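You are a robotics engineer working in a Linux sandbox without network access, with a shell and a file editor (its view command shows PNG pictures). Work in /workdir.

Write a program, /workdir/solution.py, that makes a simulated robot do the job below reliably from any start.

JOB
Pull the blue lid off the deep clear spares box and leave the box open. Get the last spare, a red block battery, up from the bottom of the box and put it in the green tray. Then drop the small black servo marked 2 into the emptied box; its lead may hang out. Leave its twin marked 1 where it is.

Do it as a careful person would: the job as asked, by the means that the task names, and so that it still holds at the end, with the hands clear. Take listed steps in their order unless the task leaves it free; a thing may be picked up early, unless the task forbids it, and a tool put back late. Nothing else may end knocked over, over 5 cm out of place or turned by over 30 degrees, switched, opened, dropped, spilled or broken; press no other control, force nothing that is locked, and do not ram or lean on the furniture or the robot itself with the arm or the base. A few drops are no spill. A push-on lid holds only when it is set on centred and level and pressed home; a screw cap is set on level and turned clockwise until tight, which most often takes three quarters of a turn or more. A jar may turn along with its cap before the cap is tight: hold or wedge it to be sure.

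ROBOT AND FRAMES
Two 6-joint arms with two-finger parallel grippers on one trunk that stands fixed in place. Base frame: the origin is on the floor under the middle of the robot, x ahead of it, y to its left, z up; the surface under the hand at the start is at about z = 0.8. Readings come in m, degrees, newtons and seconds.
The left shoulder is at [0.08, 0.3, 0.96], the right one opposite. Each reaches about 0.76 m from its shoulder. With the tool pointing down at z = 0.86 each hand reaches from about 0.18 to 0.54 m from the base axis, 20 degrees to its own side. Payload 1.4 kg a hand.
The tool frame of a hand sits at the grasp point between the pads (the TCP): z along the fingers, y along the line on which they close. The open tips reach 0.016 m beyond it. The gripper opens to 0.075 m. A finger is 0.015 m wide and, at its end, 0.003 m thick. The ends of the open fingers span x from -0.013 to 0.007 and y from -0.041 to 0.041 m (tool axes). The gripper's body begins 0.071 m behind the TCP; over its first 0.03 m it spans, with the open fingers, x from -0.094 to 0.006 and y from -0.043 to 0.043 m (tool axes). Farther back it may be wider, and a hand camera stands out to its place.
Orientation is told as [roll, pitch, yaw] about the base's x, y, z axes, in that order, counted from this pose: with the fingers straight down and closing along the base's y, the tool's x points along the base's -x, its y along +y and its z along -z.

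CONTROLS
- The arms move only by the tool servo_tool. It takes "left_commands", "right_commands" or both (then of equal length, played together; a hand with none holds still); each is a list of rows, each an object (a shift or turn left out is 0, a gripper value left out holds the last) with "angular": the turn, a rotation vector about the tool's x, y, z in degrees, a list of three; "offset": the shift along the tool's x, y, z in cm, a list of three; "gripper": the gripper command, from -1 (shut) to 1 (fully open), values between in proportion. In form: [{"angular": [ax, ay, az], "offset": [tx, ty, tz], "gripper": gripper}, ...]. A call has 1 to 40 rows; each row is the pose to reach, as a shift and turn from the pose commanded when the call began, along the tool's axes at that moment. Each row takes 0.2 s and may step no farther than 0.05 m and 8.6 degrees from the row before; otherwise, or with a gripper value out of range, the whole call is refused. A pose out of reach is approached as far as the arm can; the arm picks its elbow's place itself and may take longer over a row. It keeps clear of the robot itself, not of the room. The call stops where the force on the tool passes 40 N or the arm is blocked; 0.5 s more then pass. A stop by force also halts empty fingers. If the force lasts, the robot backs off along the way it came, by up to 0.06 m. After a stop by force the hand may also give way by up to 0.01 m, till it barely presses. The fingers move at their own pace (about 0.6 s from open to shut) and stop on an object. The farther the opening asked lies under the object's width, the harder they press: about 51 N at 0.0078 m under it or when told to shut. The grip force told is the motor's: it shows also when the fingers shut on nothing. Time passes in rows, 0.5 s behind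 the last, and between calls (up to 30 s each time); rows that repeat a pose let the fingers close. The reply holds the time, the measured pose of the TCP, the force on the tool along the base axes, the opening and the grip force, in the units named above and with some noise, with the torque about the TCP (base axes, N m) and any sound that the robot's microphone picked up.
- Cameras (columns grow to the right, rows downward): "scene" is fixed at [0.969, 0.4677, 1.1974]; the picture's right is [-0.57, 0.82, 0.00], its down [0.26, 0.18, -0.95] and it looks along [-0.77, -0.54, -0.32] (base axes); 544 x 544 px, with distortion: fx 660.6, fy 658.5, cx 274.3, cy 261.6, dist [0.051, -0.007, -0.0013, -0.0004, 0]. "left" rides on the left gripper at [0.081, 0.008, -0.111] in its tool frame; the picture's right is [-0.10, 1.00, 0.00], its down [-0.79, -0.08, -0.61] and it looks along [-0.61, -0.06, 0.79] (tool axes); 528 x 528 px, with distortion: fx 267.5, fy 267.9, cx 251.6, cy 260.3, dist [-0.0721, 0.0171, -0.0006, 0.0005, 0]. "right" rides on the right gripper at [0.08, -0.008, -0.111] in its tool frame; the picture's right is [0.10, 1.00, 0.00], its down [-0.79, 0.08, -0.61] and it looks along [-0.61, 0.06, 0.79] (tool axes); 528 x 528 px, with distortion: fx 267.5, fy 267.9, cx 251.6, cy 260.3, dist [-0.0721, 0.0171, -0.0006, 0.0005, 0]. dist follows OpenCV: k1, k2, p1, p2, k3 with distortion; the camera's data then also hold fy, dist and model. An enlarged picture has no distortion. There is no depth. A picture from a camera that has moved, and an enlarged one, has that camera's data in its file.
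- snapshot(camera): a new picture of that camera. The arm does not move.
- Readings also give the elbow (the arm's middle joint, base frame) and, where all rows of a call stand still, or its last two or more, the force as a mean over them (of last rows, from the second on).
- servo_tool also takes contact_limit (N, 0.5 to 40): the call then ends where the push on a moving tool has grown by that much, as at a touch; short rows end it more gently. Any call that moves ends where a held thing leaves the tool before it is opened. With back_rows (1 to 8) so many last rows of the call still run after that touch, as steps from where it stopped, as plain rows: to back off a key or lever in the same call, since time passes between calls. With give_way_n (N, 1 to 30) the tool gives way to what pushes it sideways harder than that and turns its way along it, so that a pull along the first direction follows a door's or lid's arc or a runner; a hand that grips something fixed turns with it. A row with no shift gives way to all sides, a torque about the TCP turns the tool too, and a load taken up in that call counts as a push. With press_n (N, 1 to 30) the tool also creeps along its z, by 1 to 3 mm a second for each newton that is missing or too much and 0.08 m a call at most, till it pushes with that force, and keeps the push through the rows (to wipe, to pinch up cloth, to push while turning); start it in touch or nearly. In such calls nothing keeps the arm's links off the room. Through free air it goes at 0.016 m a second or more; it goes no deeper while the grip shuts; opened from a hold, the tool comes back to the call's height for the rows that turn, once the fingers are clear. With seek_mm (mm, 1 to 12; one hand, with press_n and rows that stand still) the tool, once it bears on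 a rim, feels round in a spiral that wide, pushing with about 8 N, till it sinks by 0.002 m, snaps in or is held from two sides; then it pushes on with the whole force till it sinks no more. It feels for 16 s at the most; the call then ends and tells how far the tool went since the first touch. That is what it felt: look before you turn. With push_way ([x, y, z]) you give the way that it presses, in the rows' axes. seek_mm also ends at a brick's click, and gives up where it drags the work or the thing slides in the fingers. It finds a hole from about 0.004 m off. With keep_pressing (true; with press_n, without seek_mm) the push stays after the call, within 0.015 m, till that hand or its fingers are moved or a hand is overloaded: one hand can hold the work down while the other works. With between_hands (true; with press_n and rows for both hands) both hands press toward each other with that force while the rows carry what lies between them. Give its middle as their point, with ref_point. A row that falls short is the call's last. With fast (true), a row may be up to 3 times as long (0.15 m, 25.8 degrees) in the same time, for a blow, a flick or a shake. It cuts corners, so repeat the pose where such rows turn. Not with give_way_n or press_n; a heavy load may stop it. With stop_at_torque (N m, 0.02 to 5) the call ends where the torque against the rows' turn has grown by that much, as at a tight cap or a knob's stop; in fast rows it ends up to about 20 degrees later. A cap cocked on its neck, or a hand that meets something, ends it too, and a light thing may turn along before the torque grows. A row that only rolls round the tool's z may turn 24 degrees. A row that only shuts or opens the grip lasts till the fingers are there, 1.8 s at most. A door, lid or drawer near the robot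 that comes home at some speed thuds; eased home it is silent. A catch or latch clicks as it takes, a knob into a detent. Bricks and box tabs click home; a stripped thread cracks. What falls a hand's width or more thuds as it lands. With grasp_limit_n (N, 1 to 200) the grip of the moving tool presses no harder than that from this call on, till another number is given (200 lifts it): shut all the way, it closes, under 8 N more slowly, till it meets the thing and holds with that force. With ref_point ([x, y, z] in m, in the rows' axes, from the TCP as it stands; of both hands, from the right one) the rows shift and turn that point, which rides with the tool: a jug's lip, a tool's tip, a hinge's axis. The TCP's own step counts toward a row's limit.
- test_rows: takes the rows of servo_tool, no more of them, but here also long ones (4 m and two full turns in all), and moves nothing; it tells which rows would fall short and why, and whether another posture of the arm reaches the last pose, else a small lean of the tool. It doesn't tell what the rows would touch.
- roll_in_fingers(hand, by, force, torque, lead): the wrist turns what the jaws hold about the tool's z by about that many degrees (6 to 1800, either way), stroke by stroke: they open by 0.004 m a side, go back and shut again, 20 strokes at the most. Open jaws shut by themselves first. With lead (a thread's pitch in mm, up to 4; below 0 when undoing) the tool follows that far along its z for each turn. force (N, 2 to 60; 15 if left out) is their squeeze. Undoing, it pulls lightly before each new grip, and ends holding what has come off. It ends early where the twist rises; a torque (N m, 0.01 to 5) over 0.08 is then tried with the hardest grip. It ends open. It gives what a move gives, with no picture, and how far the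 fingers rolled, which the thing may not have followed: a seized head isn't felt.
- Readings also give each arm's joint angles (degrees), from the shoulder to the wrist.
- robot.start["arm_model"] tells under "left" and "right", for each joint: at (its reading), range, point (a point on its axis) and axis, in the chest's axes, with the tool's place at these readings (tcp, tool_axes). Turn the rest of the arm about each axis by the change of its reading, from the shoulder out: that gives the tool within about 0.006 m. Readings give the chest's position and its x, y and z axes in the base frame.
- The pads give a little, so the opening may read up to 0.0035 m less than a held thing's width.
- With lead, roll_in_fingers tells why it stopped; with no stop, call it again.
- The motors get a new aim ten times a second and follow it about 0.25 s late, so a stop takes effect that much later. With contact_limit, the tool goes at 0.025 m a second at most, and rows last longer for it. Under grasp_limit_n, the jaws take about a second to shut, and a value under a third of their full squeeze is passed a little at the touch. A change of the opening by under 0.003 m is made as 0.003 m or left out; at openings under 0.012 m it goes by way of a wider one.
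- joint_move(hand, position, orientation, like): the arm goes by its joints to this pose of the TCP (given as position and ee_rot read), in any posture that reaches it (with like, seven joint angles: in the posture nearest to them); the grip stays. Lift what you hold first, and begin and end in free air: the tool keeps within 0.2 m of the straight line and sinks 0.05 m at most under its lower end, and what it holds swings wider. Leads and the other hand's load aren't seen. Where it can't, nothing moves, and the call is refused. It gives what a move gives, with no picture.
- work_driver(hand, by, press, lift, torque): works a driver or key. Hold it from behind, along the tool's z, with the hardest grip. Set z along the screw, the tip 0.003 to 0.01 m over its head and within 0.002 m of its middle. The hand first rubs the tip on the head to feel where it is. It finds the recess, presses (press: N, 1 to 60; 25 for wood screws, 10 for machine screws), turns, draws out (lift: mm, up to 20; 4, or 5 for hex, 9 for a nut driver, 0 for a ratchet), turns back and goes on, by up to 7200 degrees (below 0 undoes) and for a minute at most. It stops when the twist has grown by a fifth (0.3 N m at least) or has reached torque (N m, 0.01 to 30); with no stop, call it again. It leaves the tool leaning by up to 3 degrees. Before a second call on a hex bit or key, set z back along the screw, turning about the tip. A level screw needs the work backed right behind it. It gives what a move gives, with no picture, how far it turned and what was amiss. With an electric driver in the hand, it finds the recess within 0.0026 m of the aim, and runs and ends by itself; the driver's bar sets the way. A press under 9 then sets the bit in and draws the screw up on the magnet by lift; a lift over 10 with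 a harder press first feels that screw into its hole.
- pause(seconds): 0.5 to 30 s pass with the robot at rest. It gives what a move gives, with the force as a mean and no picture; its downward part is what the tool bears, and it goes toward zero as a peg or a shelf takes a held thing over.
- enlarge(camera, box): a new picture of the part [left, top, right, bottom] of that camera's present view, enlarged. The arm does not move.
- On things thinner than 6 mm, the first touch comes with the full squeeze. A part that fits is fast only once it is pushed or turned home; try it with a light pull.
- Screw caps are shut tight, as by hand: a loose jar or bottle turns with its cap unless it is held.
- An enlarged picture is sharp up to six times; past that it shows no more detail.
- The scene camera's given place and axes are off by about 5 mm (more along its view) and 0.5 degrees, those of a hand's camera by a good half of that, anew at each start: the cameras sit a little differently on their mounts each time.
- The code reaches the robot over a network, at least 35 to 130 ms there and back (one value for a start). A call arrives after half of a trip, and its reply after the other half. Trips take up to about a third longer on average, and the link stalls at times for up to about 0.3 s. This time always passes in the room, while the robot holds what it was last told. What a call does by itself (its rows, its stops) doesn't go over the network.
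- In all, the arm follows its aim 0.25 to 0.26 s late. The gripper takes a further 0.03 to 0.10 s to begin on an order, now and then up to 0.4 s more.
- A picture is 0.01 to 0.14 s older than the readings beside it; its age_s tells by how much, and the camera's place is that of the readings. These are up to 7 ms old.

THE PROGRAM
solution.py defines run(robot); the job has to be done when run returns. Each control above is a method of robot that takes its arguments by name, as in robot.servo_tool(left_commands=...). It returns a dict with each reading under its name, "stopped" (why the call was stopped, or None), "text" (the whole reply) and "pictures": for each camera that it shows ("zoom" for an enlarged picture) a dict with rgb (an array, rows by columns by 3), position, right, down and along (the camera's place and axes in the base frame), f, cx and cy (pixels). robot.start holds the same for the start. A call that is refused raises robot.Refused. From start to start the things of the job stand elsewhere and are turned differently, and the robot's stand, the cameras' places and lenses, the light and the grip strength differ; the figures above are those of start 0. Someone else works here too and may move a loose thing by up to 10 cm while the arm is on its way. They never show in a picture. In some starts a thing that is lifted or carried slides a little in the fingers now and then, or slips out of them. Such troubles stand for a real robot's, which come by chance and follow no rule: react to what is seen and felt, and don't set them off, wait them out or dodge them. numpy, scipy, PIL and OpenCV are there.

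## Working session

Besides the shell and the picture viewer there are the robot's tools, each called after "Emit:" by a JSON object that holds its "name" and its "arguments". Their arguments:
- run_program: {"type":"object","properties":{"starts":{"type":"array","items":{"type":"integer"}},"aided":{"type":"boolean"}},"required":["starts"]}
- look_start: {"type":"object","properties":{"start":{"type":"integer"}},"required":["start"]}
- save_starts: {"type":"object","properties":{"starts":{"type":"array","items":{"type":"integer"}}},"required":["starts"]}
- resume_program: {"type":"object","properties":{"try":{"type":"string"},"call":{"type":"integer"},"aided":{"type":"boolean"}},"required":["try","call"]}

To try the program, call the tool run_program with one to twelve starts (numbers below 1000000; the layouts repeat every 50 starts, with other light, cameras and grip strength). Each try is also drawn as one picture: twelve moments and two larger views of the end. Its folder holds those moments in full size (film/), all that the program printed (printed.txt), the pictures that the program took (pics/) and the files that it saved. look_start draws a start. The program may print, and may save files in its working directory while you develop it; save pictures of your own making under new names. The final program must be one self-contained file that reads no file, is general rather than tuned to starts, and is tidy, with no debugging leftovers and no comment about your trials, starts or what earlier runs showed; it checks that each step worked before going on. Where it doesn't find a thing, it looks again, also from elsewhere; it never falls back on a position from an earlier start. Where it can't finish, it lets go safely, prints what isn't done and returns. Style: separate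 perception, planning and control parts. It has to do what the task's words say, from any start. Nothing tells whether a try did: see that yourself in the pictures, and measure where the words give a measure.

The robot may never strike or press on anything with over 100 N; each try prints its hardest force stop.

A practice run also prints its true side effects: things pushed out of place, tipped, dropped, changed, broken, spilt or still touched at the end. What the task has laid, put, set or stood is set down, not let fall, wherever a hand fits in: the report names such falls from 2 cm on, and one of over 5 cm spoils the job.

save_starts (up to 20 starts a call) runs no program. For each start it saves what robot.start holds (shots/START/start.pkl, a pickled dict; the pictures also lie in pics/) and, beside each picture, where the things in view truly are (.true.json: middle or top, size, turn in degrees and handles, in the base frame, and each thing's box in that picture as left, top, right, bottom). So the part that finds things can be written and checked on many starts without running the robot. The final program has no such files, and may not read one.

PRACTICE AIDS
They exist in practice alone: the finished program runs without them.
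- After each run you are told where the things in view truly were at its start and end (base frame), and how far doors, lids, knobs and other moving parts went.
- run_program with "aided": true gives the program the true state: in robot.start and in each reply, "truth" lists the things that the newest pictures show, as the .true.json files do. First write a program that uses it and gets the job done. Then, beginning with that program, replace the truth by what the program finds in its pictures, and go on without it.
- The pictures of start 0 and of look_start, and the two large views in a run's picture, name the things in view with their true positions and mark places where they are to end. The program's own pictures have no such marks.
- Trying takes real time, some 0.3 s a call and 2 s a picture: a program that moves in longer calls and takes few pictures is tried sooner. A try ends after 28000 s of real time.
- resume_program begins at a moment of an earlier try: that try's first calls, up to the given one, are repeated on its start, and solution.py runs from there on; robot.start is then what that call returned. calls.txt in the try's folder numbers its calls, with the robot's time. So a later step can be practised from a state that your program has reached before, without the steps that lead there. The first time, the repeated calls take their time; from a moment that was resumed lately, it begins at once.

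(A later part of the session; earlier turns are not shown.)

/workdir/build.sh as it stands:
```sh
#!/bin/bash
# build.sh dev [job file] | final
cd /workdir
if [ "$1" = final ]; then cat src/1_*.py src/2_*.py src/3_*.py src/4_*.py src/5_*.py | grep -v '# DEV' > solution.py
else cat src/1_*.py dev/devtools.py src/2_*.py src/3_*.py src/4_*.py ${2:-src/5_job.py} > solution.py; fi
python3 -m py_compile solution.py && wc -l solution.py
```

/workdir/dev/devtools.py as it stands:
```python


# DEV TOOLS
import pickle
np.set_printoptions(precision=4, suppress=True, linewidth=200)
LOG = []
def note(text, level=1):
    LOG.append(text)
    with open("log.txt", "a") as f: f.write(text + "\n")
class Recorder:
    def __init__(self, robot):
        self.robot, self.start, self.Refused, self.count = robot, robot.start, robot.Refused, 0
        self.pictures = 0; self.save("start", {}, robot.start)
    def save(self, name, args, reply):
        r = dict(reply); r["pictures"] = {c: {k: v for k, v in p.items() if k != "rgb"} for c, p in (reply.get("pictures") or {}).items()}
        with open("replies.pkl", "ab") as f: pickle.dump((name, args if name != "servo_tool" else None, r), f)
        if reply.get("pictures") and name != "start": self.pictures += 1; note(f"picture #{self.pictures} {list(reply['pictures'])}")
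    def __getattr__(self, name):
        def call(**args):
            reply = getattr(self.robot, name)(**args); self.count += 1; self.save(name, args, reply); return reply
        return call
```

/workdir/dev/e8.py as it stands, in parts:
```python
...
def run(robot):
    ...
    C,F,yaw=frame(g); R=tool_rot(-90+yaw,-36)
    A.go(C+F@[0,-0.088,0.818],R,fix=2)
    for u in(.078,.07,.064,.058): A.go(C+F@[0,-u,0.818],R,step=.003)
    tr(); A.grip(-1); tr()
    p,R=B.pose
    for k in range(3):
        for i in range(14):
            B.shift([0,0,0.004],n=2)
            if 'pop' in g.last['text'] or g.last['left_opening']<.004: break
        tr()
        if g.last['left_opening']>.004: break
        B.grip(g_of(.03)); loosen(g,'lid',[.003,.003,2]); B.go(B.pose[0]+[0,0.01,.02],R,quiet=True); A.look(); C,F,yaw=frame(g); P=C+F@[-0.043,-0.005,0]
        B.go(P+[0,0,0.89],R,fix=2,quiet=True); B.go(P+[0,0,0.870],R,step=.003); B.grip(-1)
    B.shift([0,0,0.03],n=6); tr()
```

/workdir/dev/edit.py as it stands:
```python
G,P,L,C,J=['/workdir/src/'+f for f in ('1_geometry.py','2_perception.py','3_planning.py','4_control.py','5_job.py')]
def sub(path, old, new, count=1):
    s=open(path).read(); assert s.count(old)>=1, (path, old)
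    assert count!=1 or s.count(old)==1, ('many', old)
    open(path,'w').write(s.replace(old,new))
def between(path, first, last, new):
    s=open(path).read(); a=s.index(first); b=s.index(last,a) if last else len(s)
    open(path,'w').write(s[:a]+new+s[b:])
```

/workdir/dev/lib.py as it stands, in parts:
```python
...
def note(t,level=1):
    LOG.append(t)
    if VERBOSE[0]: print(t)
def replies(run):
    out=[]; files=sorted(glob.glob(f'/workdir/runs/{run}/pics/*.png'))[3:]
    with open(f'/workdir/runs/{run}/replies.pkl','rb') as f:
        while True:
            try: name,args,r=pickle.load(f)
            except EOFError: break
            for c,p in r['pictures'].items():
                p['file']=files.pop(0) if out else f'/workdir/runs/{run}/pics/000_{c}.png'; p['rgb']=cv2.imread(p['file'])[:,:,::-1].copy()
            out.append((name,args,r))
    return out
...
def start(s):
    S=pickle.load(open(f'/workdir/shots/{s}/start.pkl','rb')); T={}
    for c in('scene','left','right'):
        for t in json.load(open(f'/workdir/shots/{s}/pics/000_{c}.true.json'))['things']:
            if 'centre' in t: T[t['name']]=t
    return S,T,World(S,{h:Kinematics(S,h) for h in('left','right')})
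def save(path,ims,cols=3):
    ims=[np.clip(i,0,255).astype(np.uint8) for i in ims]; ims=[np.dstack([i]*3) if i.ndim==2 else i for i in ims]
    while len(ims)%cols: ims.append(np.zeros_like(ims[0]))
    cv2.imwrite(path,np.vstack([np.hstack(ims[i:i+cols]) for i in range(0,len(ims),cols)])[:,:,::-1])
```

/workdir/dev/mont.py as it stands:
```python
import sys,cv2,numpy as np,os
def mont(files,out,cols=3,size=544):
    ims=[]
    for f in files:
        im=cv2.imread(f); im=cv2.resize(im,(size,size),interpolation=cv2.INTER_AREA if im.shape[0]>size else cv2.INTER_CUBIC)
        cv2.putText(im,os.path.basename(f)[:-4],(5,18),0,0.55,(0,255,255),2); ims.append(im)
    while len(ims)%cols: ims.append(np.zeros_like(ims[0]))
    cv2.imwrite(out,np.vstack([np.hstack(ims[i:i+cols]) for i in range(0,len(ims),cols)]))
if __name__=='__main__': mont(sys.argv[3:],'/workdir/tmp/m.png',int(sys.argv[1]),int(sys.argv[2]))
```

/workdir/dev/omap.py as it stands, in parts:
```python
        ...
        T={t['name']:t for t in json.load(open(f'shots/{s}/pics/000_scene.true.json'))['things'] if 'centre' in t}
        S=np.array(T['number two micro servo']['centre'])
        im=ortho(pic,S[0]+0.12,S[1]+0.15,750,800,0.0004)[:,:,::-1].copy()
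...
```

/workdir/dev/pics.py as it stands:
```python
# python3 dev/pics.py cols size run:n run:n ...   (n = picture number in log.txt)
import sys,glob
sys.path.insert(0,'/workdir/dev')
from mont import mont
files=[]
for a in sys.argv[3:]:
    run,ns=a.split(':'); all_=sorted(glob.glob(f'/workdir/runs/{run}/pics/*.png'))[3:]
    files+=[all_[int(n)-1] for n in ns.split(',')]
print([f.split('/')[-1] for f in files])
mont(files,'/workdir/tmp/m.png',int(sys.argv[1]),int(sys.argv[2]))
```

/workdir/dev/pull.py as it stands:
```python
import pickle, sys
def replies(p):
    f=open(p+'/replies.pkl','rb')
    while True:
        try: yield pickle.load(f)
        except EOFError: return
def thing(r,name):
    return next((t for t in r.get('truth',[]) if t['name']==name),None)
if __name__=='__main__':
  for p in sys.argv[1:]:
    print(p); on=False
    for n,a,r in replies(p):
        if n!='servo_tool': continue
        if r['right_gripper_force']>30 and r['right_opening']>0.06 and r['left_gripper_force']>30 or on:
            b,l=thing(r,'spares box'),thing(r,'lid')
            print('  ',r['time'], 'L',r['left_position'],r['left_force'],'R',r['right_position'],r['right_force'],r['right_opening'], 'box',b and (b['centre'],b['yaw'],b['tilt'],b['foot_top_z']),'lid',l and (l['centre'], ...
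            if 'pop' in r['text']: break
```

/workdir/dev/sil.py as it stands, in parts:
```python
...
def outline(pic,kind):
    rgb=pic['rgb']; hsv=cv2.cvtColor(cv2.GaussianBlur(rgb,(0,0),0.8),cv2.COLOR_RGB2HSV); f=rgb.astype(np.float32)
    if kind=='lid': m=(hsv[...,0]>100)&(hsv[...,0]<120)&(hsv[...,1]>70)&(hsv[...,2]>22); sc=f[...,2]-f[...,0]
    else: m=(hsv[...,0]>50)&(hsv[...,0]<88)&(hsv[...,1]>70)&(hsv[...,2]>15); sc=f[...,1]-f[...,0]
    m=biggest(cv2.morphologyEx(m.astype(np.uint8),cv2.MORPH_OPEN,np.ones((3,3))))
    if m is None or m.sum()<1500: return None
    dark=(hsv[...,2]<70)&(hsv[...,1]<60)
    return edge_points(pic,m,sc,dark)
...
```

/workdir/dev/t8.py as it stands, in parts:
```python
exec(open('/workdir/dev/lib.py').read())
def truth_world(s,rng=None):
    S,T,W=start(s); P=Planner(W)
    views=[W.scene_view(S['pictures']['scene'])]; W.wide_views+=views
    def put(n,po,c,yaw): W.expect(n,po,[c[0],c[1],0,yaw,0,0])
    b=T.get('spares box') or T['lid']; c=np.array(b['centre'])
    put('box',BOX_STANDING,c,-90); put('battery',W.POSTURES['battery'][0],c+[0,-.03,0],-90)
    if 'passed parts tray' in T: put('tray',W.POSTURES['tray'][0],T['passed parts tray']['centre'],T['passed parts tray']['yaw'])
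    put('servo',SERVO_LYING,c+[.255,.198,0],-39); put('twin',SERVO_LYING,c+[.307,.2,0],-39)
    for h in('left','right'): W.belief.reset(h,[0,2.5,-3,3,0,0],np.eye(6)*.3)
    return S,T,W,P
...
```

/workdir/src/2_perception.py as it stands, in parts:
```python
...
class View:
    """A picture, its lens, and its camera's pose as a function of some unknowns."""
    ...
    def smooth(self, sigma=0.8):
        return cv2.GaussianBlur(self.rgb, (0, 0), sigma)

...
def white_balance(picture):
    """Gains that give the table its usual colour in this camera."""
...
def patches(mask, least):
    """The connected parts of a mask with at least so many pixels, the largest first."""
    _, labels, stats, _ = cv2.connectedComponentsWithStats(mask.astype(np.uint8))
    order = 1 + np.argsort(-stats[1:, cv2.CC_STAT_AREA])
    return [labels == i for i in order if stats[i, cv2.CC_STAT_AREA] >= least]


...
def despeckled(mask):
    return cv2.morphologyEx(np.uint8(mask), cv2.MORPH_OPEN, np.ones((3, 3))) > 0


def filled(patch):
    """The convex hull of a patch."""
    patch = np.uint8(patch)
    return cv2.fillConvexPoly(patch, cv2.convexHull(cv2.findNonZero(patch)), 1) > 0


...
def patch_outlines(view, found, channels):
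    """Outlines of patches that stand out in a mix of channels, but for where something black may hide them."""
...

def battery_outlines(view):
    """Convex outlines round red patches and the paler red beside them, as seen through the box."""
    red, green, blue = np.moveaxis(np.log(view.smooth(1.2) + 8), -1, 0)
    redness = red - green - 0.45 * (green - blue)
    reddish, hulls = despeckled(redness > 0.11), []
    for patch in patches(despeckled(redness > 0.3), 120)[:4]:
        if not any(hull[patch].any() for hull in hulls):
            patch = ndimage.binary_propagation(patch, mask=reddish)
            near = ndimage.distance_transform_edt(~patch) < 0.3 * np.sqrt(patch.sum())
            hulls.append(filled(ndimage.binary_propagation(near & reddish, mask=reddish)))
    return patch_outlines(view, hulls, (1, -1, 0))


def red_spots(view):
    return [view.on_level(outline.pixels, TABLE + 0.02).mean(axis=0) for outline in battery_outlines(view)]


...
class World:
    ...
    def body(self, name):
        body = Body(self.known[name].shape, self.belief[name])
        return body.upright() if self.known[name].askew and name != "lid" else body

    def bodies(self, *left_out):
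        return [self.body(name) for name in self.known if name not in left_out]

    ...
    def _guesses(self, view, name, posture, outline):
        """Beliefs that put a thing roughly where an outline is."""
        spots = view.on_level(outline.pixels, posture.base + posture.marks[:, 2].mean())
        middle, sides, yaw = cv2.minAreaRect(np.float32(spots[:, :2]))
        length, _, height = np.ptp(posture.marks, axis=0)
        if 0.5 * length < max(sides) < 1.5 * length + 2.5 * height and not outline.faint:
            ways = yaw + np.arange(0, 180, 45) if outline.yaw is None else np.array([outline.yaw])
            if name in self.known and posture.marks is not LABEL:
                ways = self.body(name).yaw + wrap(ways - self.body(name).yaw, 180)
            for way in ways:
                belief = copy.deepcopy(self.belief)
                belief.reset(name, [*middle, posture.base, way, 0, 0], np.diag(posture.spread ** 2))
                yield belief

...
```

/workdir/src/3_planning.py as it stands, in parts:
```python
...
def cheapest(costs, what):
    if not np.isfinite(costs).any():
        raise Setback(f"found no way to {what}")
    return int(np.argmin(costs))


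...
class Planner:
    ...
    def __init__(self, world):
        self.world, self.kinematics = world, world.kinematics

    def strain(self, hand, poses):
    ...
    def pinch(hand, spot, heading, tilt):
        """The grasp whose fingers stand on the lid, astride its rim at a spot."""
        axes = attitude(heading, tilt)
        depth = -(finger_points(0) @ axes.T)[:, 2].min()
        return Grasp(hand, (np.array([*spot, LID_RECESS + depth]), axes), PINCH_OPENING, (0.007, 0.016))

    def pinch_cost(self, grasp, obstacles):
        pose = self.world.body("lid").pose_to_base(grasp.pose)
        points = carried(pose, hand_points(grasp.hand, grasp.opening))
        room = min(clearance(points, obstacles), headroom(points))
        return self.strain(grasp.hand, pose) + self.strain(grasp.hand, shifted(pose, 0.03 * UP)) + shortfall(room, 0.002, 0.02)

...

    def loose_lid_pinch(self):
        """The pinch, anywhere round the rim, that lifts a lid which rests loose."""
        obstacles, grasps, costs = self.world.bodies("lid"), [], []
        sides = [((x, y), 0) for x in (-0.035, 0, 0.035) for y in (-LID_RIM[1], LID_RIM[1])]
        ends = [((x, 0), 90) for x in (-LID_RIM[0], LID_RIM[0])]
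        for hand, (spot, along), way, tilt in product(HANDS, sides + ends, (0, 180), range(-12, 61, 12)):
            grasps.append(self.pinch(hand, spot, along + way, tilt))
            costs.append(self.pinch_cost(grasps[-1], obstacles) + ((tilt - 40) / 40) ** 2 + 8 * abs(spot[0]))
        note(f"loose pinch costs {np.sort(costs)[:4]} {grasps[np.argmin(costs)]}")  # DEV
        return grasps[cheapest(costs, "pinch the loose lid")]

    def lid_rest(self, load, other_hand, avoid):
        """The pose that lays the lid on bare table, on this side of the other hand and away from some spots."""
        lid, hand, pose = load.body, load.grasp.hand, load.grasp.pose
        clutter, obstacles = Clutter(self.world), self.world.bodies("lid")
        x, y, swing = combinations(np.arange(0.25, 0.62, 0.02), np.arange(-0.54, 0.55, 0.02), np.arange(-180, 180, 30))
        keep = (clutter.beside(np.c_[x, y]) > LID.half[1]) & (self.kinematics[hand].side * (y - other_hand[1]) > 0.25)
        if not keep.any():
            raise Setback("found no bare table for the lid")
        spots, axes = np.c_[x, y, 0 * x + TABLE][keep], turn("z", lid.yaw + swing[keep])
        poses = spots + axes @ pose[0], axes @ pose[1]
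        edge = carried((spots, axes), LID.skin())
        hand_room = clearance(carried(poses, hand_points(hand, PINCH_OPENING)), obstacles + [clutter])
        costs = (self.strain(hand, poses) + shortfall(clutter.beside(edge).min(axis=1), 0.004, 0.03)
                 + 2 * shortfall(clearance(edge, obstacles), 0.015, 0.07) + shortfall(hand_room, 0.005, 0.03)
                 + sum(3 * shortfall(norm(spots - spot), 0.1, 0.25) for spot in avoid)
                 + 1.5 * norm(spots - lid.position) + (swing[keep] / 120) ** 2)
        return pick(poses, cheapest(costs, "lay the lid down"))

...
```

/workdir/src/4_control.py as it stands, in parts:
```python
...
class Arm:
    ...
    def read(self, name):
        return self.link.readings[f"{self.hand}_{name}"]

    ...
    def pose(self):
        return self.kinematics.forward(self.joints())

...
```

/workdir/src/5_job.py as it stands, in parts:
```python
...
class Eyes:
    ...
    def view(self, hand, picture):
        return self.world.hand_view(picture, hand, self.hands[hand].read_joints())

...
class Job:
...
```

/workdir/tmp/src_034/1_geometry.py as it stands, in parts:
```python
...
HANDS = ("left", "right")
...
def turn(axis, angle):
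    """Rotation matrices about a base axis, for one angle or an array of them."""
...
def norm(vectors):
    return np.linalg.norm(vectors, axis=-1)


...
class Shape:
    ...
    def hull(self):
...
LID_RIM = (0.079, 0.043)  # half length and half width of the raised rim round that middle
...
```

```bash
cd /workdir && python3 - <<'E'
import re,sys
sys.path.insert(0,'dev')
from pull import *
last=None
for n,a,r in replies('runs/035_start34'):
    b=thing(r,'lid'); x=thing(r,'spares box')
    if b and 180<r.get('time',0)<420:
        k=tuple(round(v,3) for v in b['centre'])+(round(b['yaw']),round(b['tilt']))
        if last is None or max(abs(x-y) for x,y in zip(k[:3],last[:3]))>0.002: print(r['time'],k,x and x['centre'],r['left_opening'],r['right_opening']); last=k
E
awk '/stopped by sabotage/{c++} c>=2' runs/035_start34/log.txt | grep -v "^ " | sed -n 1,75p | grep -v "^pict" | cut -c1-150 | grep -A7 "loose pinch\|fit lid left" | head -60; python3 dev/pics.py 4 400 035_start34:25,26,30,32,34,37,39,40
```

```text
181.4 (0.425, -0.041, 0.894, -90, 3) [0.429, -0.042, 0.831] 0.0108 0.0736
182.8 (0.425, -0.042, 0.87, -86, 1) [0.429, -0.042, 0.831] 0.0 0.0736
233.1 (0.419, -0.042, 0.865, -90, 10) [0.429, -0.042, 0.83] 0.0304 0.0752
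235.1 (0.406, -0.042, 0.864, -88, 14) [0.43, -0.042, 0.83] 0.0 0.0752
237.2 (0.411, -0.043, 0.864, -90, 13) [0.43, -0.042, 0.83] 0.03 0.0752
281.7 (0.412, -0.041, 0.868, -90, 3) [0.43, -0.042, 0.83] 0.0748 0.0296
283.9 (0.418, -0.042, 0.873, -90, 9) [0.43, -0.042, 0.83] 0.0748 0.0
285.9 (0.409, -0.041, 0.869, -89, 0) [0.43, -0.042, 0.83] 0.0748 0.03
287.2 (0.409, -0.041, 0.866, -90, 14) [0.43, -0.042, 0.83] 0.0748 0.03
300.9 (0.41, -0.04, 0.869, -90, 0) [0.43, -0.042, 0.83] 0.0748 0.0296
303.1 (0.416, -0.04, 0.869, -91, 1) [0.43, -0.042, 0.83] 0.0748 0.0
305.2 (0.412, -0.039, 0.869, -91, 0) [0.43, -0.042, 0.83] 0.0748 0.03
306.4 (0.41, -0.039, 0.866, -91, 13) [0.43, -0.042, 0.83] 0.0748 0.03
327.9 (0.412, -0.041, 0.869, -91, 0) [0.43, -0.042, 0.83] 0.0296 0.0744
329.9 (0.41, -0.041, 0.869, -92, 3) [0.43, -0.042, 0.83] 0.0096 0.0744
332.1 (0.427, -0.042, 0.866, -89, 9) [0.43, -0.042, 0.83] 0.0 0.0744
363.5 (0.428, -0.042, 0.869, -89, 0) [0.43, -0.042, 0.83] 0.0752 0.0296
365.5 (0.43, -0.042, 0.861, -90, 0) [0.43, -0.042, 0.83] 0.0752 0.0
396.7 (0.432, -0.043, 0.861, -90, 0) [0.432, -0.043, 0.83] 0.0108 0.0752
399.0 (0.432, -0.043, 0.907, -90, 0) [0.431, -0.042, 0.83] 0.0108 0.0752
404.0 (0.426, 0.324, 0.836, -60, 0) [0.431, -0.042, 0.83] 0.0108 0.0752
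405.4 (0.426, 0.324, 0.817, -60, 1) [0.431, -0.042, 0.83] 0.0108 0.0752
407.2 (0.429, 0.324, 0.808, -60, 0) [0.431, -0.042, 0.83] 0.0108 0.0752
loose pinch costs [0.0616 0.0698 0.0753 0.0879] Grasp(hand='left', pose=(array([0.    , 0.043 , 0.0271]), array([[ 0.809 , -0.    , -0.5878],
221.8 r [ 0.3291 -0.4198  0.9702] F=[2.9, -0.8, 1.5] op=0.0752 gf=0.1 q=[-23.   5. 101.  62.  89.  -1.]  
226.0 l [0.4201 0.0651 0.9455] F=[-5.5, 3.2, -1.7] op=0.0304 gf=0.0 q=[ 28.  22.  88.  47.  69. -36.]  
227.6 l [ 0.3839 -0.0299  0.9418] F=[-1.5, 2.0, -0.4] op=0.0304 gf=0.0 q=[ 39.  25.  85.  43.  64. -42.]  
fit lid left n=178 misfit=0.22 surprise=5.1 share=0.94 h=0.017 [ 0.4271 -0.048   0.8636 93.4984  0.0149  0.4335]
229.2 l [ 0.3835 -0.0497  0.903 ] F=[-0.4, -0.3, 0.7] op=0.0304 gf=0.1 q=[ 42.  30.  88.  36.  66. -40.]  
230.2 l [ 0.3835 -0.0494  0.9022] F=[-3.9, 3.4, -1.3] op=0.0304 gf=0.1 q=[ 42.  30.  87.  36.  66. -41.]  
231.3 l [ 0.3849 -0.0496  0.9031] F=[2.5, -2.2, 0.5] op=0.0304 gf=0.1 q=[ 42.  30.  87.  36.  66. -41.]  
233.1 l [ 0.3836 -0.0503  0.8899] F=[0.0, 0.2, 1.5] op=0.0304 gf=0.0 q=[ 42.  31.  90.  33.  66. -41.]  
235.1 l [ 0.3823 -0.0506  0.8865] F=[-2.7, 1.9, -0.1] op=0.0 gf=44.4 q=[ 42.  31.  90.  33.  65. -41.]  
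237.2 l [ 0.382  -0.0511  0.8868] F=[-1.8, 2.3, 1.1] op=0.03 gf=0.0 q=[ 42.  31.  90.  33.  65. -41.]  
SETBACK the fingers have missed the lid
--
loose pinch costs [0.1623 0.1628 0.186  0.1865] Grasp(hand='left', pose=(array([0.    , 0.043 , 0.0271]), array([[ 0.809 , -0.    , -0.5878],
254.8 r [ 0.329  -0.4195  0.9695] F=[3.5, -0.2, 1.0] op=0.0752 gf=0.0 q=[-23.   5. 101.  62.  89.  -1.]  
258.8 l [0.4158 0.0891 0.9433] F=[-5.3, 1.6, -1.4] op=0.03 gf=0.0 q=[ 25.  20.  91.  49.  69. -38.]  
260.6 l [ 0.3678 -0.0272  0.9377] F=[-7.1, 4.9, -3.4] op=0.03 gf=0.1 q=[ 40.  24.  88.  44.  63. -47.]  
fit lid left n=177 misfit=1.57 surprise=4.9 share=0.75 h=0.017 [ 0.4112 -0.0499  0.8637 89.3613  0.1143  0.2678]
fit lid left n=177 misfit=0.15 surprise=2.1 share=0.94 h=0.017 [  0.4138  -0.0504   0.8593  89.0629   0.1432 -12.467 ]
fit lid left n=177 misfit=0.14 surprise=3.3 share=0.94 h=0.017 [  0.4135  -0.0503   0.859   89.0547   0.1193 -12.4107]
SETBACK the lid is no longer where it was
265.1 l [0.3873 0.3432 0.9604] F=[0.4, 1.0, -0.6] op=0.0748 gf=0.1 q=[ -9.   9.  98.  59.  84. -15.]  
266.9 l [0.3297 0.4204 0.9708] F=[5.5, 1.3, 3.1] op=0.0748 gf=0.1 q=[-24.   5. 101.  64.  90.  -6.]  
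271.8 r [ 0.3926 -0.0577  0.9963] F=[-3.5, -2.1, -2.6] op=0.0752 gf=0.1 q=[37. 22. 75. 62. 90.  4.]  
fit lid right n=162 misfit=0.23 surprise=2.2 share=1.00 h=0.017 [  0.4141  -0.0492   0.8579  89.223   -0.0523 -12.2273]
fit tray right n=88 misfit=1.04 surprise=2.7 share=0.75 h=0.0215 [ 0.4458  0.1106  0.7999 12.7545 -0.0275 -0.0293]
loose pinch costs [0.0125 0.0126 0.0425 0.0427] Grasp(hand='right', pose=(array([ 0.    , -0.043 ,  0.0271]), array([[-0.809 ,  0.    ,  0.5878],
277.2 r [ 0.4394 -0.0705  0.94  ] F=[0.9, 0.6, 0.2] op=0.0296 gf=0.1 q=[ 27.  18.  98.  35.  63. -58.]  
fit lid right n=211 misfit=0.28 surprise=3.2 share=1.00 h=0.017 [  0.4136  -0.0488   0.8576  88.9951  -0.0472 -12.4996]
278.8 r [ 0.4462 -0.0502  0.9065] F=[0.2, -0.5, 2.2] op=0.0296 gf=0.2 q=[ 29.  22.  99.  28.  64. -55.]  
279.9 r [ 0.4468 -0.0495  0.9055] F=[-3.1, -2.0, 0.2] op=0.0296 gf=0.0 q=[ 29.  23.  99.  28.  65. -55.]  
281.7 r [ 0.4526 -0.0479  0.8967] F=[-0.8, 0.1, 3.3] op=0.0296 gf=0.1 q=[ 29.  24. 100.  25.  64. -55.]  
283.9 r [ 0.4529 -0.048   0.8954] F=[0.3, -0.1, 3.8] op=0.0 gf=44.6 q=[ 29.  24. 100.  25.  64. -56.]  
285.9 r [ 0.4544 -0.0469  0.8967] F=[-1.9, -1.2, 2.2] op=0.03 gf=0.0 q=[ 29.  24. 100.  24.  64. -55.]  
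--
loose pinch costs [0.01 0.01 0.04 0.04] Grasp(hand='right', pose=(array([ 0.    , -0.043 ,  0.0271]), array([[-0.809 ,  0.    ,  0.5878],
297.5 r [ 0.438  -0.0665  0.9419] F=[1.8, 2.0, -0.7] op=0.0296 gf=0.1 q=[ 28.  17.  97.  35.  64. -57.]  
fit lid right n=215 misfit=0.52 surprise=13.7 share=0.81 h=0.017 [  0.411   -0.0449   0.8587  88.8375   0.3019 -12.8129]
299.1 r [ 0.4438 -0.0451  0.907 ] F=[0.3, -1.3, 1.5] op=0.0296 gf=0.0 q=[ 30.  22.  99.  27.  66. -54.]  
300.9 r [ 0.4487 -0.0452  0.8954] F=[-0.1, -0.1, 3.2] op=0.0296 gf=0.1 q=[ 30.  23. 100.  25.  66. -55.]  
303.1 r [ 0.4484 -0.045   0.895 ] F=[0.1, 0.0, 2.0] op=0.0 gf=44.3 q=[ 30.  23. 100.  25.  66. -55.]  
['161_right.png', '166_left.png', '190_right.png', '202_right.png', '214_left.png', '233_right.png', '245_right.png', '249_left.png']
```

View /workdir/tmp/m.png

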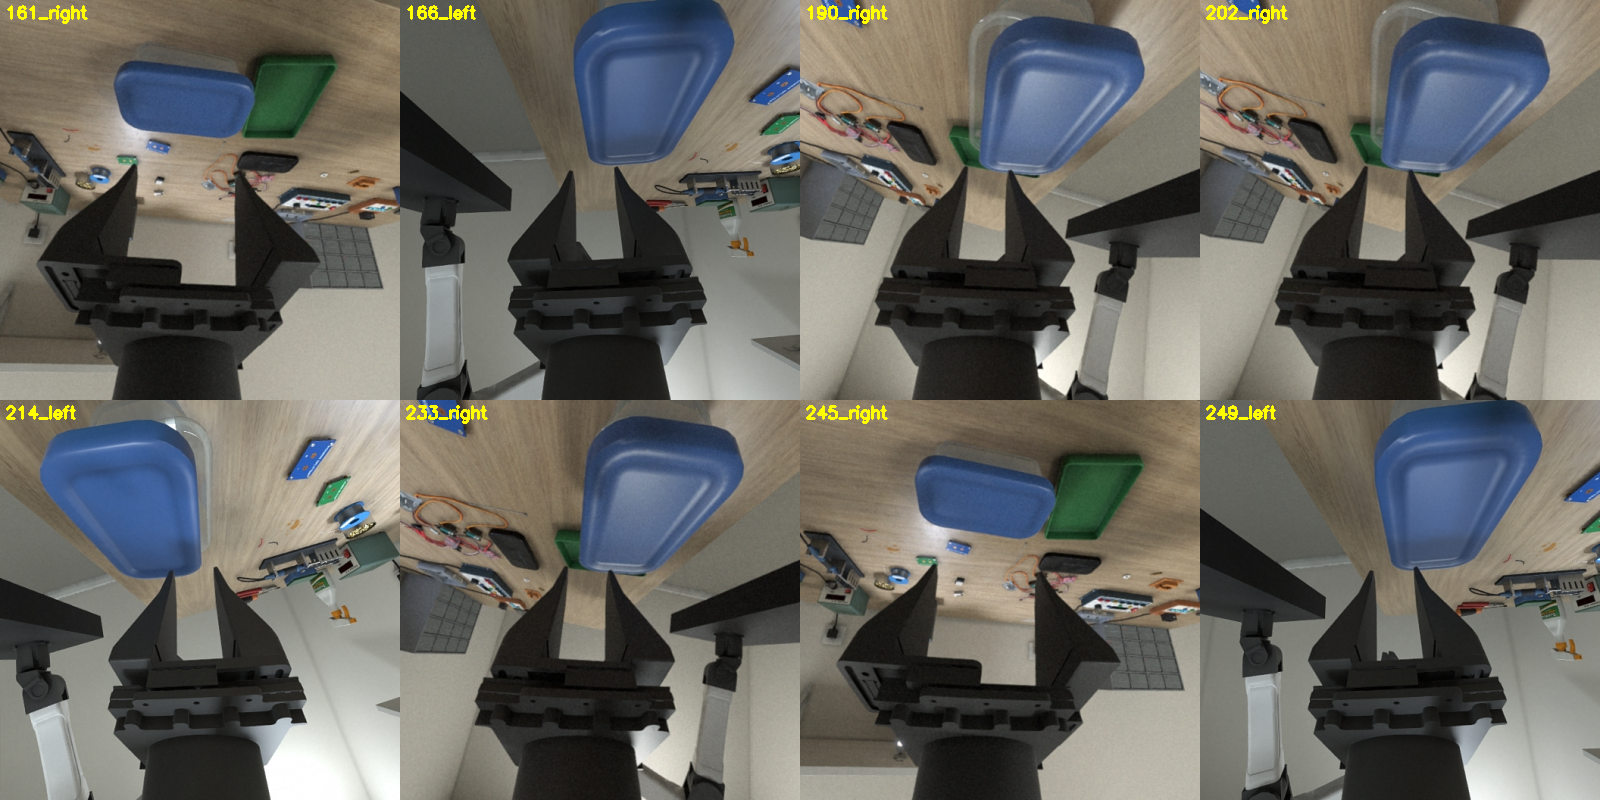

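```bash
cd /workdir && python3 - <<'E'
exec(open('dev/edit.py').read())
between(P,"def battery_outlines(view):","def red_spots",'''def without_strands(patch):
    """The stout part of a patch with its holes filled, without any wires that touch it."""
    depth = ndimage.distance_transform_edt(ndimage.binary_fill_holes(patch))
    core = patches(depth > 0.4 * depth.max(), 1)[0]
    return patch & (ndimage.distance_transform_edt(~core) < 0.6 * depth.max())


def battery_outlines(view):
    """Convex outlines round red patches, both alone and with the paler red that shows through the box."""
    red, green, blue = np.moveaxis(np.log(view.smooth(1.2) + 8), -1, 0)
    redness = red - green - 0.45 * (green - blue)
    reddish, hulls = despeckled(redness > 0.11), []
    for patch in patches(despeckled(redness > 0.3), 120)[:4]:
        if not any(hull[patch].any() for hull in hulls):
            patch = ndimage.binary_propagation(patch, mask=reddish)
            near = ndimage.distance_transform_edt(~patch) < 0.3 * np.sqrt(patch.sum())
            whole = filled(ndimage.binary_propagation(near & reddish, mask=reddish))
            alone = filled(without_strands(patch))
            hulls += [whole, alone] if alone.sum() < 0.95 * whole.sum() else [whole]
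    return patch_outlines(view, hulls, (1, -1, 0))


''')
sub(P,'''        if 0.5 * length < max(sides) < 1.5 * length + 2.5 * height and not outline.faint:
''','''        if name == "box" and (outline.faint or norm(middle - self.belief[name][:2]) > 0.15):
            return
        if 0.5 * length < max(sides) < 1.5 * length + 2.5 * height:
''')
sub(P,'''        """Beliefs that put a thing roughly where an outline is."""''','''        """Beliefs that put a thing roughly where an outline is; the clear box is easily imagined elsewhere."""''')
sub(L,"        self.world, self.kinematics = world, world.kinematics\n","        self.world, self.kinematics, self.pinched = world, world.kinematics, []\n")
between(L,"    def loose_lid_pinch(self):","    def lid_rest",'''    def loose_lid_pinch(self):
        """The pinch that lifts a lid which rests loose; by preference at a part of the rim not tried before."""
        obstacles, grasps, costs = self.world.bodies("lid"), [], []
        sides = [((x, y), 0) for x in (-0.035, 0, 0.035) for y in (-LID_RIM[1], LID_RIM[1])]
        ends = [((x, 0), 90) for x in (-LID_RIM[0], LID_RIM[0])]
        for hand, (spot, along), way, tilt in product(HANDS, sides + ends, (0, 180), range(-12, 61, 12)):
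            repeats = sum(norm(spot - tried) < 0.04 for tried in self.pinched)
            grasps.append(self.pinch(hand, spot, along + way, tilt))
            costs.append(self.pinch_cost(grasps[-1], obstacles) + ((tilt - 40) / 40) ** 2
                         + 8 * abs(spot[0]) + 0.8 * repeats)
        note(f"loose pinch costs {np.sort(costs)[:4]} {grasps[np.argmin(costs)].hand} {grasps[np.argmin(costs)].pose[0]}")  # DEV
        grasp = grasps[cheapest(costs, "pinch the loose lid")]
        self.pinched.append(grasp.pose[0][:2])
        return grasp

''')
E
cat > dev/t13.py <<'E'
exec(open('/workdir/dev/lib.py').read())
ims=[]
for a in sys.argv[1:]:
    run,ns=a.split(':'); R=replies(run); S=R[0][2]; pics=[(c,p) for n,_,r in R[1:] for c,p in r['pictures'].items()]
    for n in map(int,ns.split(',')):
        cam=next(c for c,p in pics[:n][::-1] if c!='zoom')
        v=View(pics[n-1][1],white_balance(S['pictures'][cam]),[],None); im=v.rgb.copy()
        for o,col in zip(battery_outlines(v),[(0,255,0),(0,255,255),(255,255,0),(255,0,255)]*3):
            for p in o.pixels: cv2.circle(im,tuple(map(int,p)),2,col,-1)
        ims.append(cv2.resize(im,(400,400),interpolation=cv2.INTER_AREA))
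save('/workdir/tmp/m.png',ims,4)
E
python3 dev/t13.py 035_start32:46,52,56,59 035_start35:109,111 $(python3 - <<'E'
for run in ('033_start25','033_start27','031_start18'):
    L=open(f'/workdir/runs/{run}/log.txt').read().split('\n'); n=[L[i-1].split()[1][1:] for i,l in enumerate(L) if l.startswith('fit battery') and L[i-1].startswith('picture')]
    print(run+':'+','.join([n[0],n[3]]))
E
)
```

```text
(no output)
```

View /workdir/tmp/m.png

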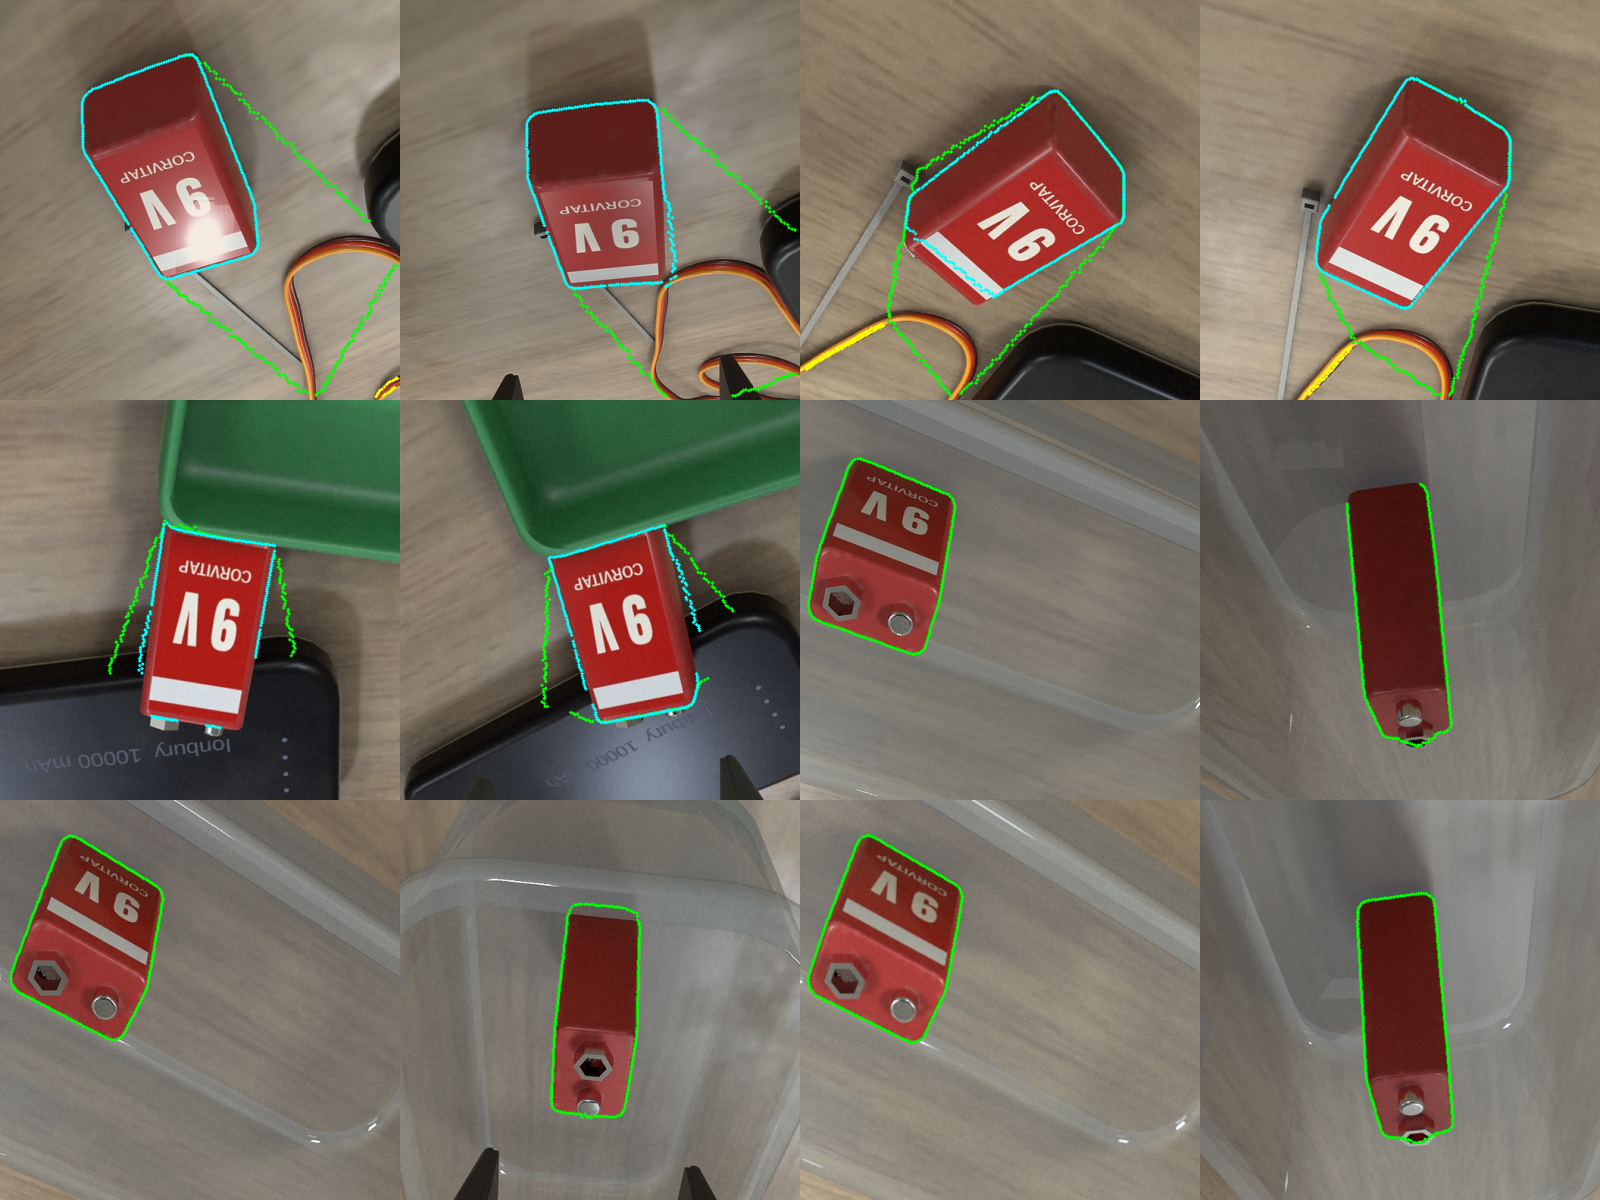

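```bash
cd /workdir && python3 - <<'E'
import sys,glob,numpy as np
sys.path.insert(0,'dev')
from pull import *
n=0
for p in sorted(glob.glob('runs/0*')):
    try: R=list(replies(p))
    except Exception as e: continue
    n+=1; last={}
    for nm,a,r in R:
        for t in r.get('truth',[]):
            if 'centre' not in t: continue
            k=t['name']; c=np.array(t['centre'])
            if k in ('passed parts tray','spares box','number two micro servo','number one micro servo','power bank','lid','block battery') and k in last and 'left_position' in r:
                d=np.linalg.norm(c-last[k][0]); near=min(np.linalg.norm(np.array(r[h+'_position'])-c) for h in('left','right'))
                if d>0.02 and last[k][2]==0:
                    last[k]=(c,0,1)
                    if k in('passed parts tray','number one micro servo','power bank') or near>0.09 and k!='block battery': print(p,k,r['time'],c,round(d,3),round(near,2))
            if k not in last: last[k]=(c,0,0)
print(n)
E
```

```text
runs/022_start1 spares box 118.6 [ 0.419 -0.166  0.83 ] 0.036 0.09
55
```

```bash
cd /workdir && cat > dev/j6.py <<'E'


# fault injection: things are believed to be elsewhere, as if moved while the arm sets out
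_init6 = Job.__init__
def _new_init6(self, robot):
    _init6(self, robot)
    rng = np.random.default_rng(int(robot.start["pictures"]["scene"]["rgb"].astype(int).sum()))
    def shift(*names):
        d = (turn("z", rng.uniform(0, 360)) @ [rng.uniform(0.03, 0.1), 0, 0]); yaw = rng.uniform(-15, 15)
        if names == ("servo",): d[0] = -abs(d[0])
        note(f"FAKE MOVE {names} {d} {yaw:.0f}"); print("fake move", names, d.round(3))
        for n in names: self.world.belief.mean[self.world.belief.index[n][:4]] += [*d, yaw]
    todo = {"lid": 1, "battery": 2, "tray": 1, "servo": 1, "box": 1}
    def due(k):
        todo[k] -= 1; return todo[k] == 0
    find, bg, sg, deliver = self.eyes.find, self.planner.battery_grasp, self.planner.servo_grasp, self.deliver
    def f(hand, name, *a):
        find(hand, name, *a)
        if (hand, name) == ("right", "lid") and due("lid"): shift("lid")
        return self.world.body(name)
    def b():
        g = bg()
        if due("battery"): shift("battery", "box")
        return g
    def s():
        g = sg()
        if due("servo"): shift("servo")
        return g
    def d(hand, vessel, *a):
        if due(vessel): shift(vessel)
        return deliver(hand, vessel, *a)
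    self.eyes.find, self.planner.battery_grasp, self.planner.servo_grasp, self.deliver = f, b, s, d
Job.__init__ = _new_init6
E
cat src/5_job.py dev/j6.py > tmp/job.py; ./build.sh dev tmp/job.py
```

```text
1925 solution.py
```

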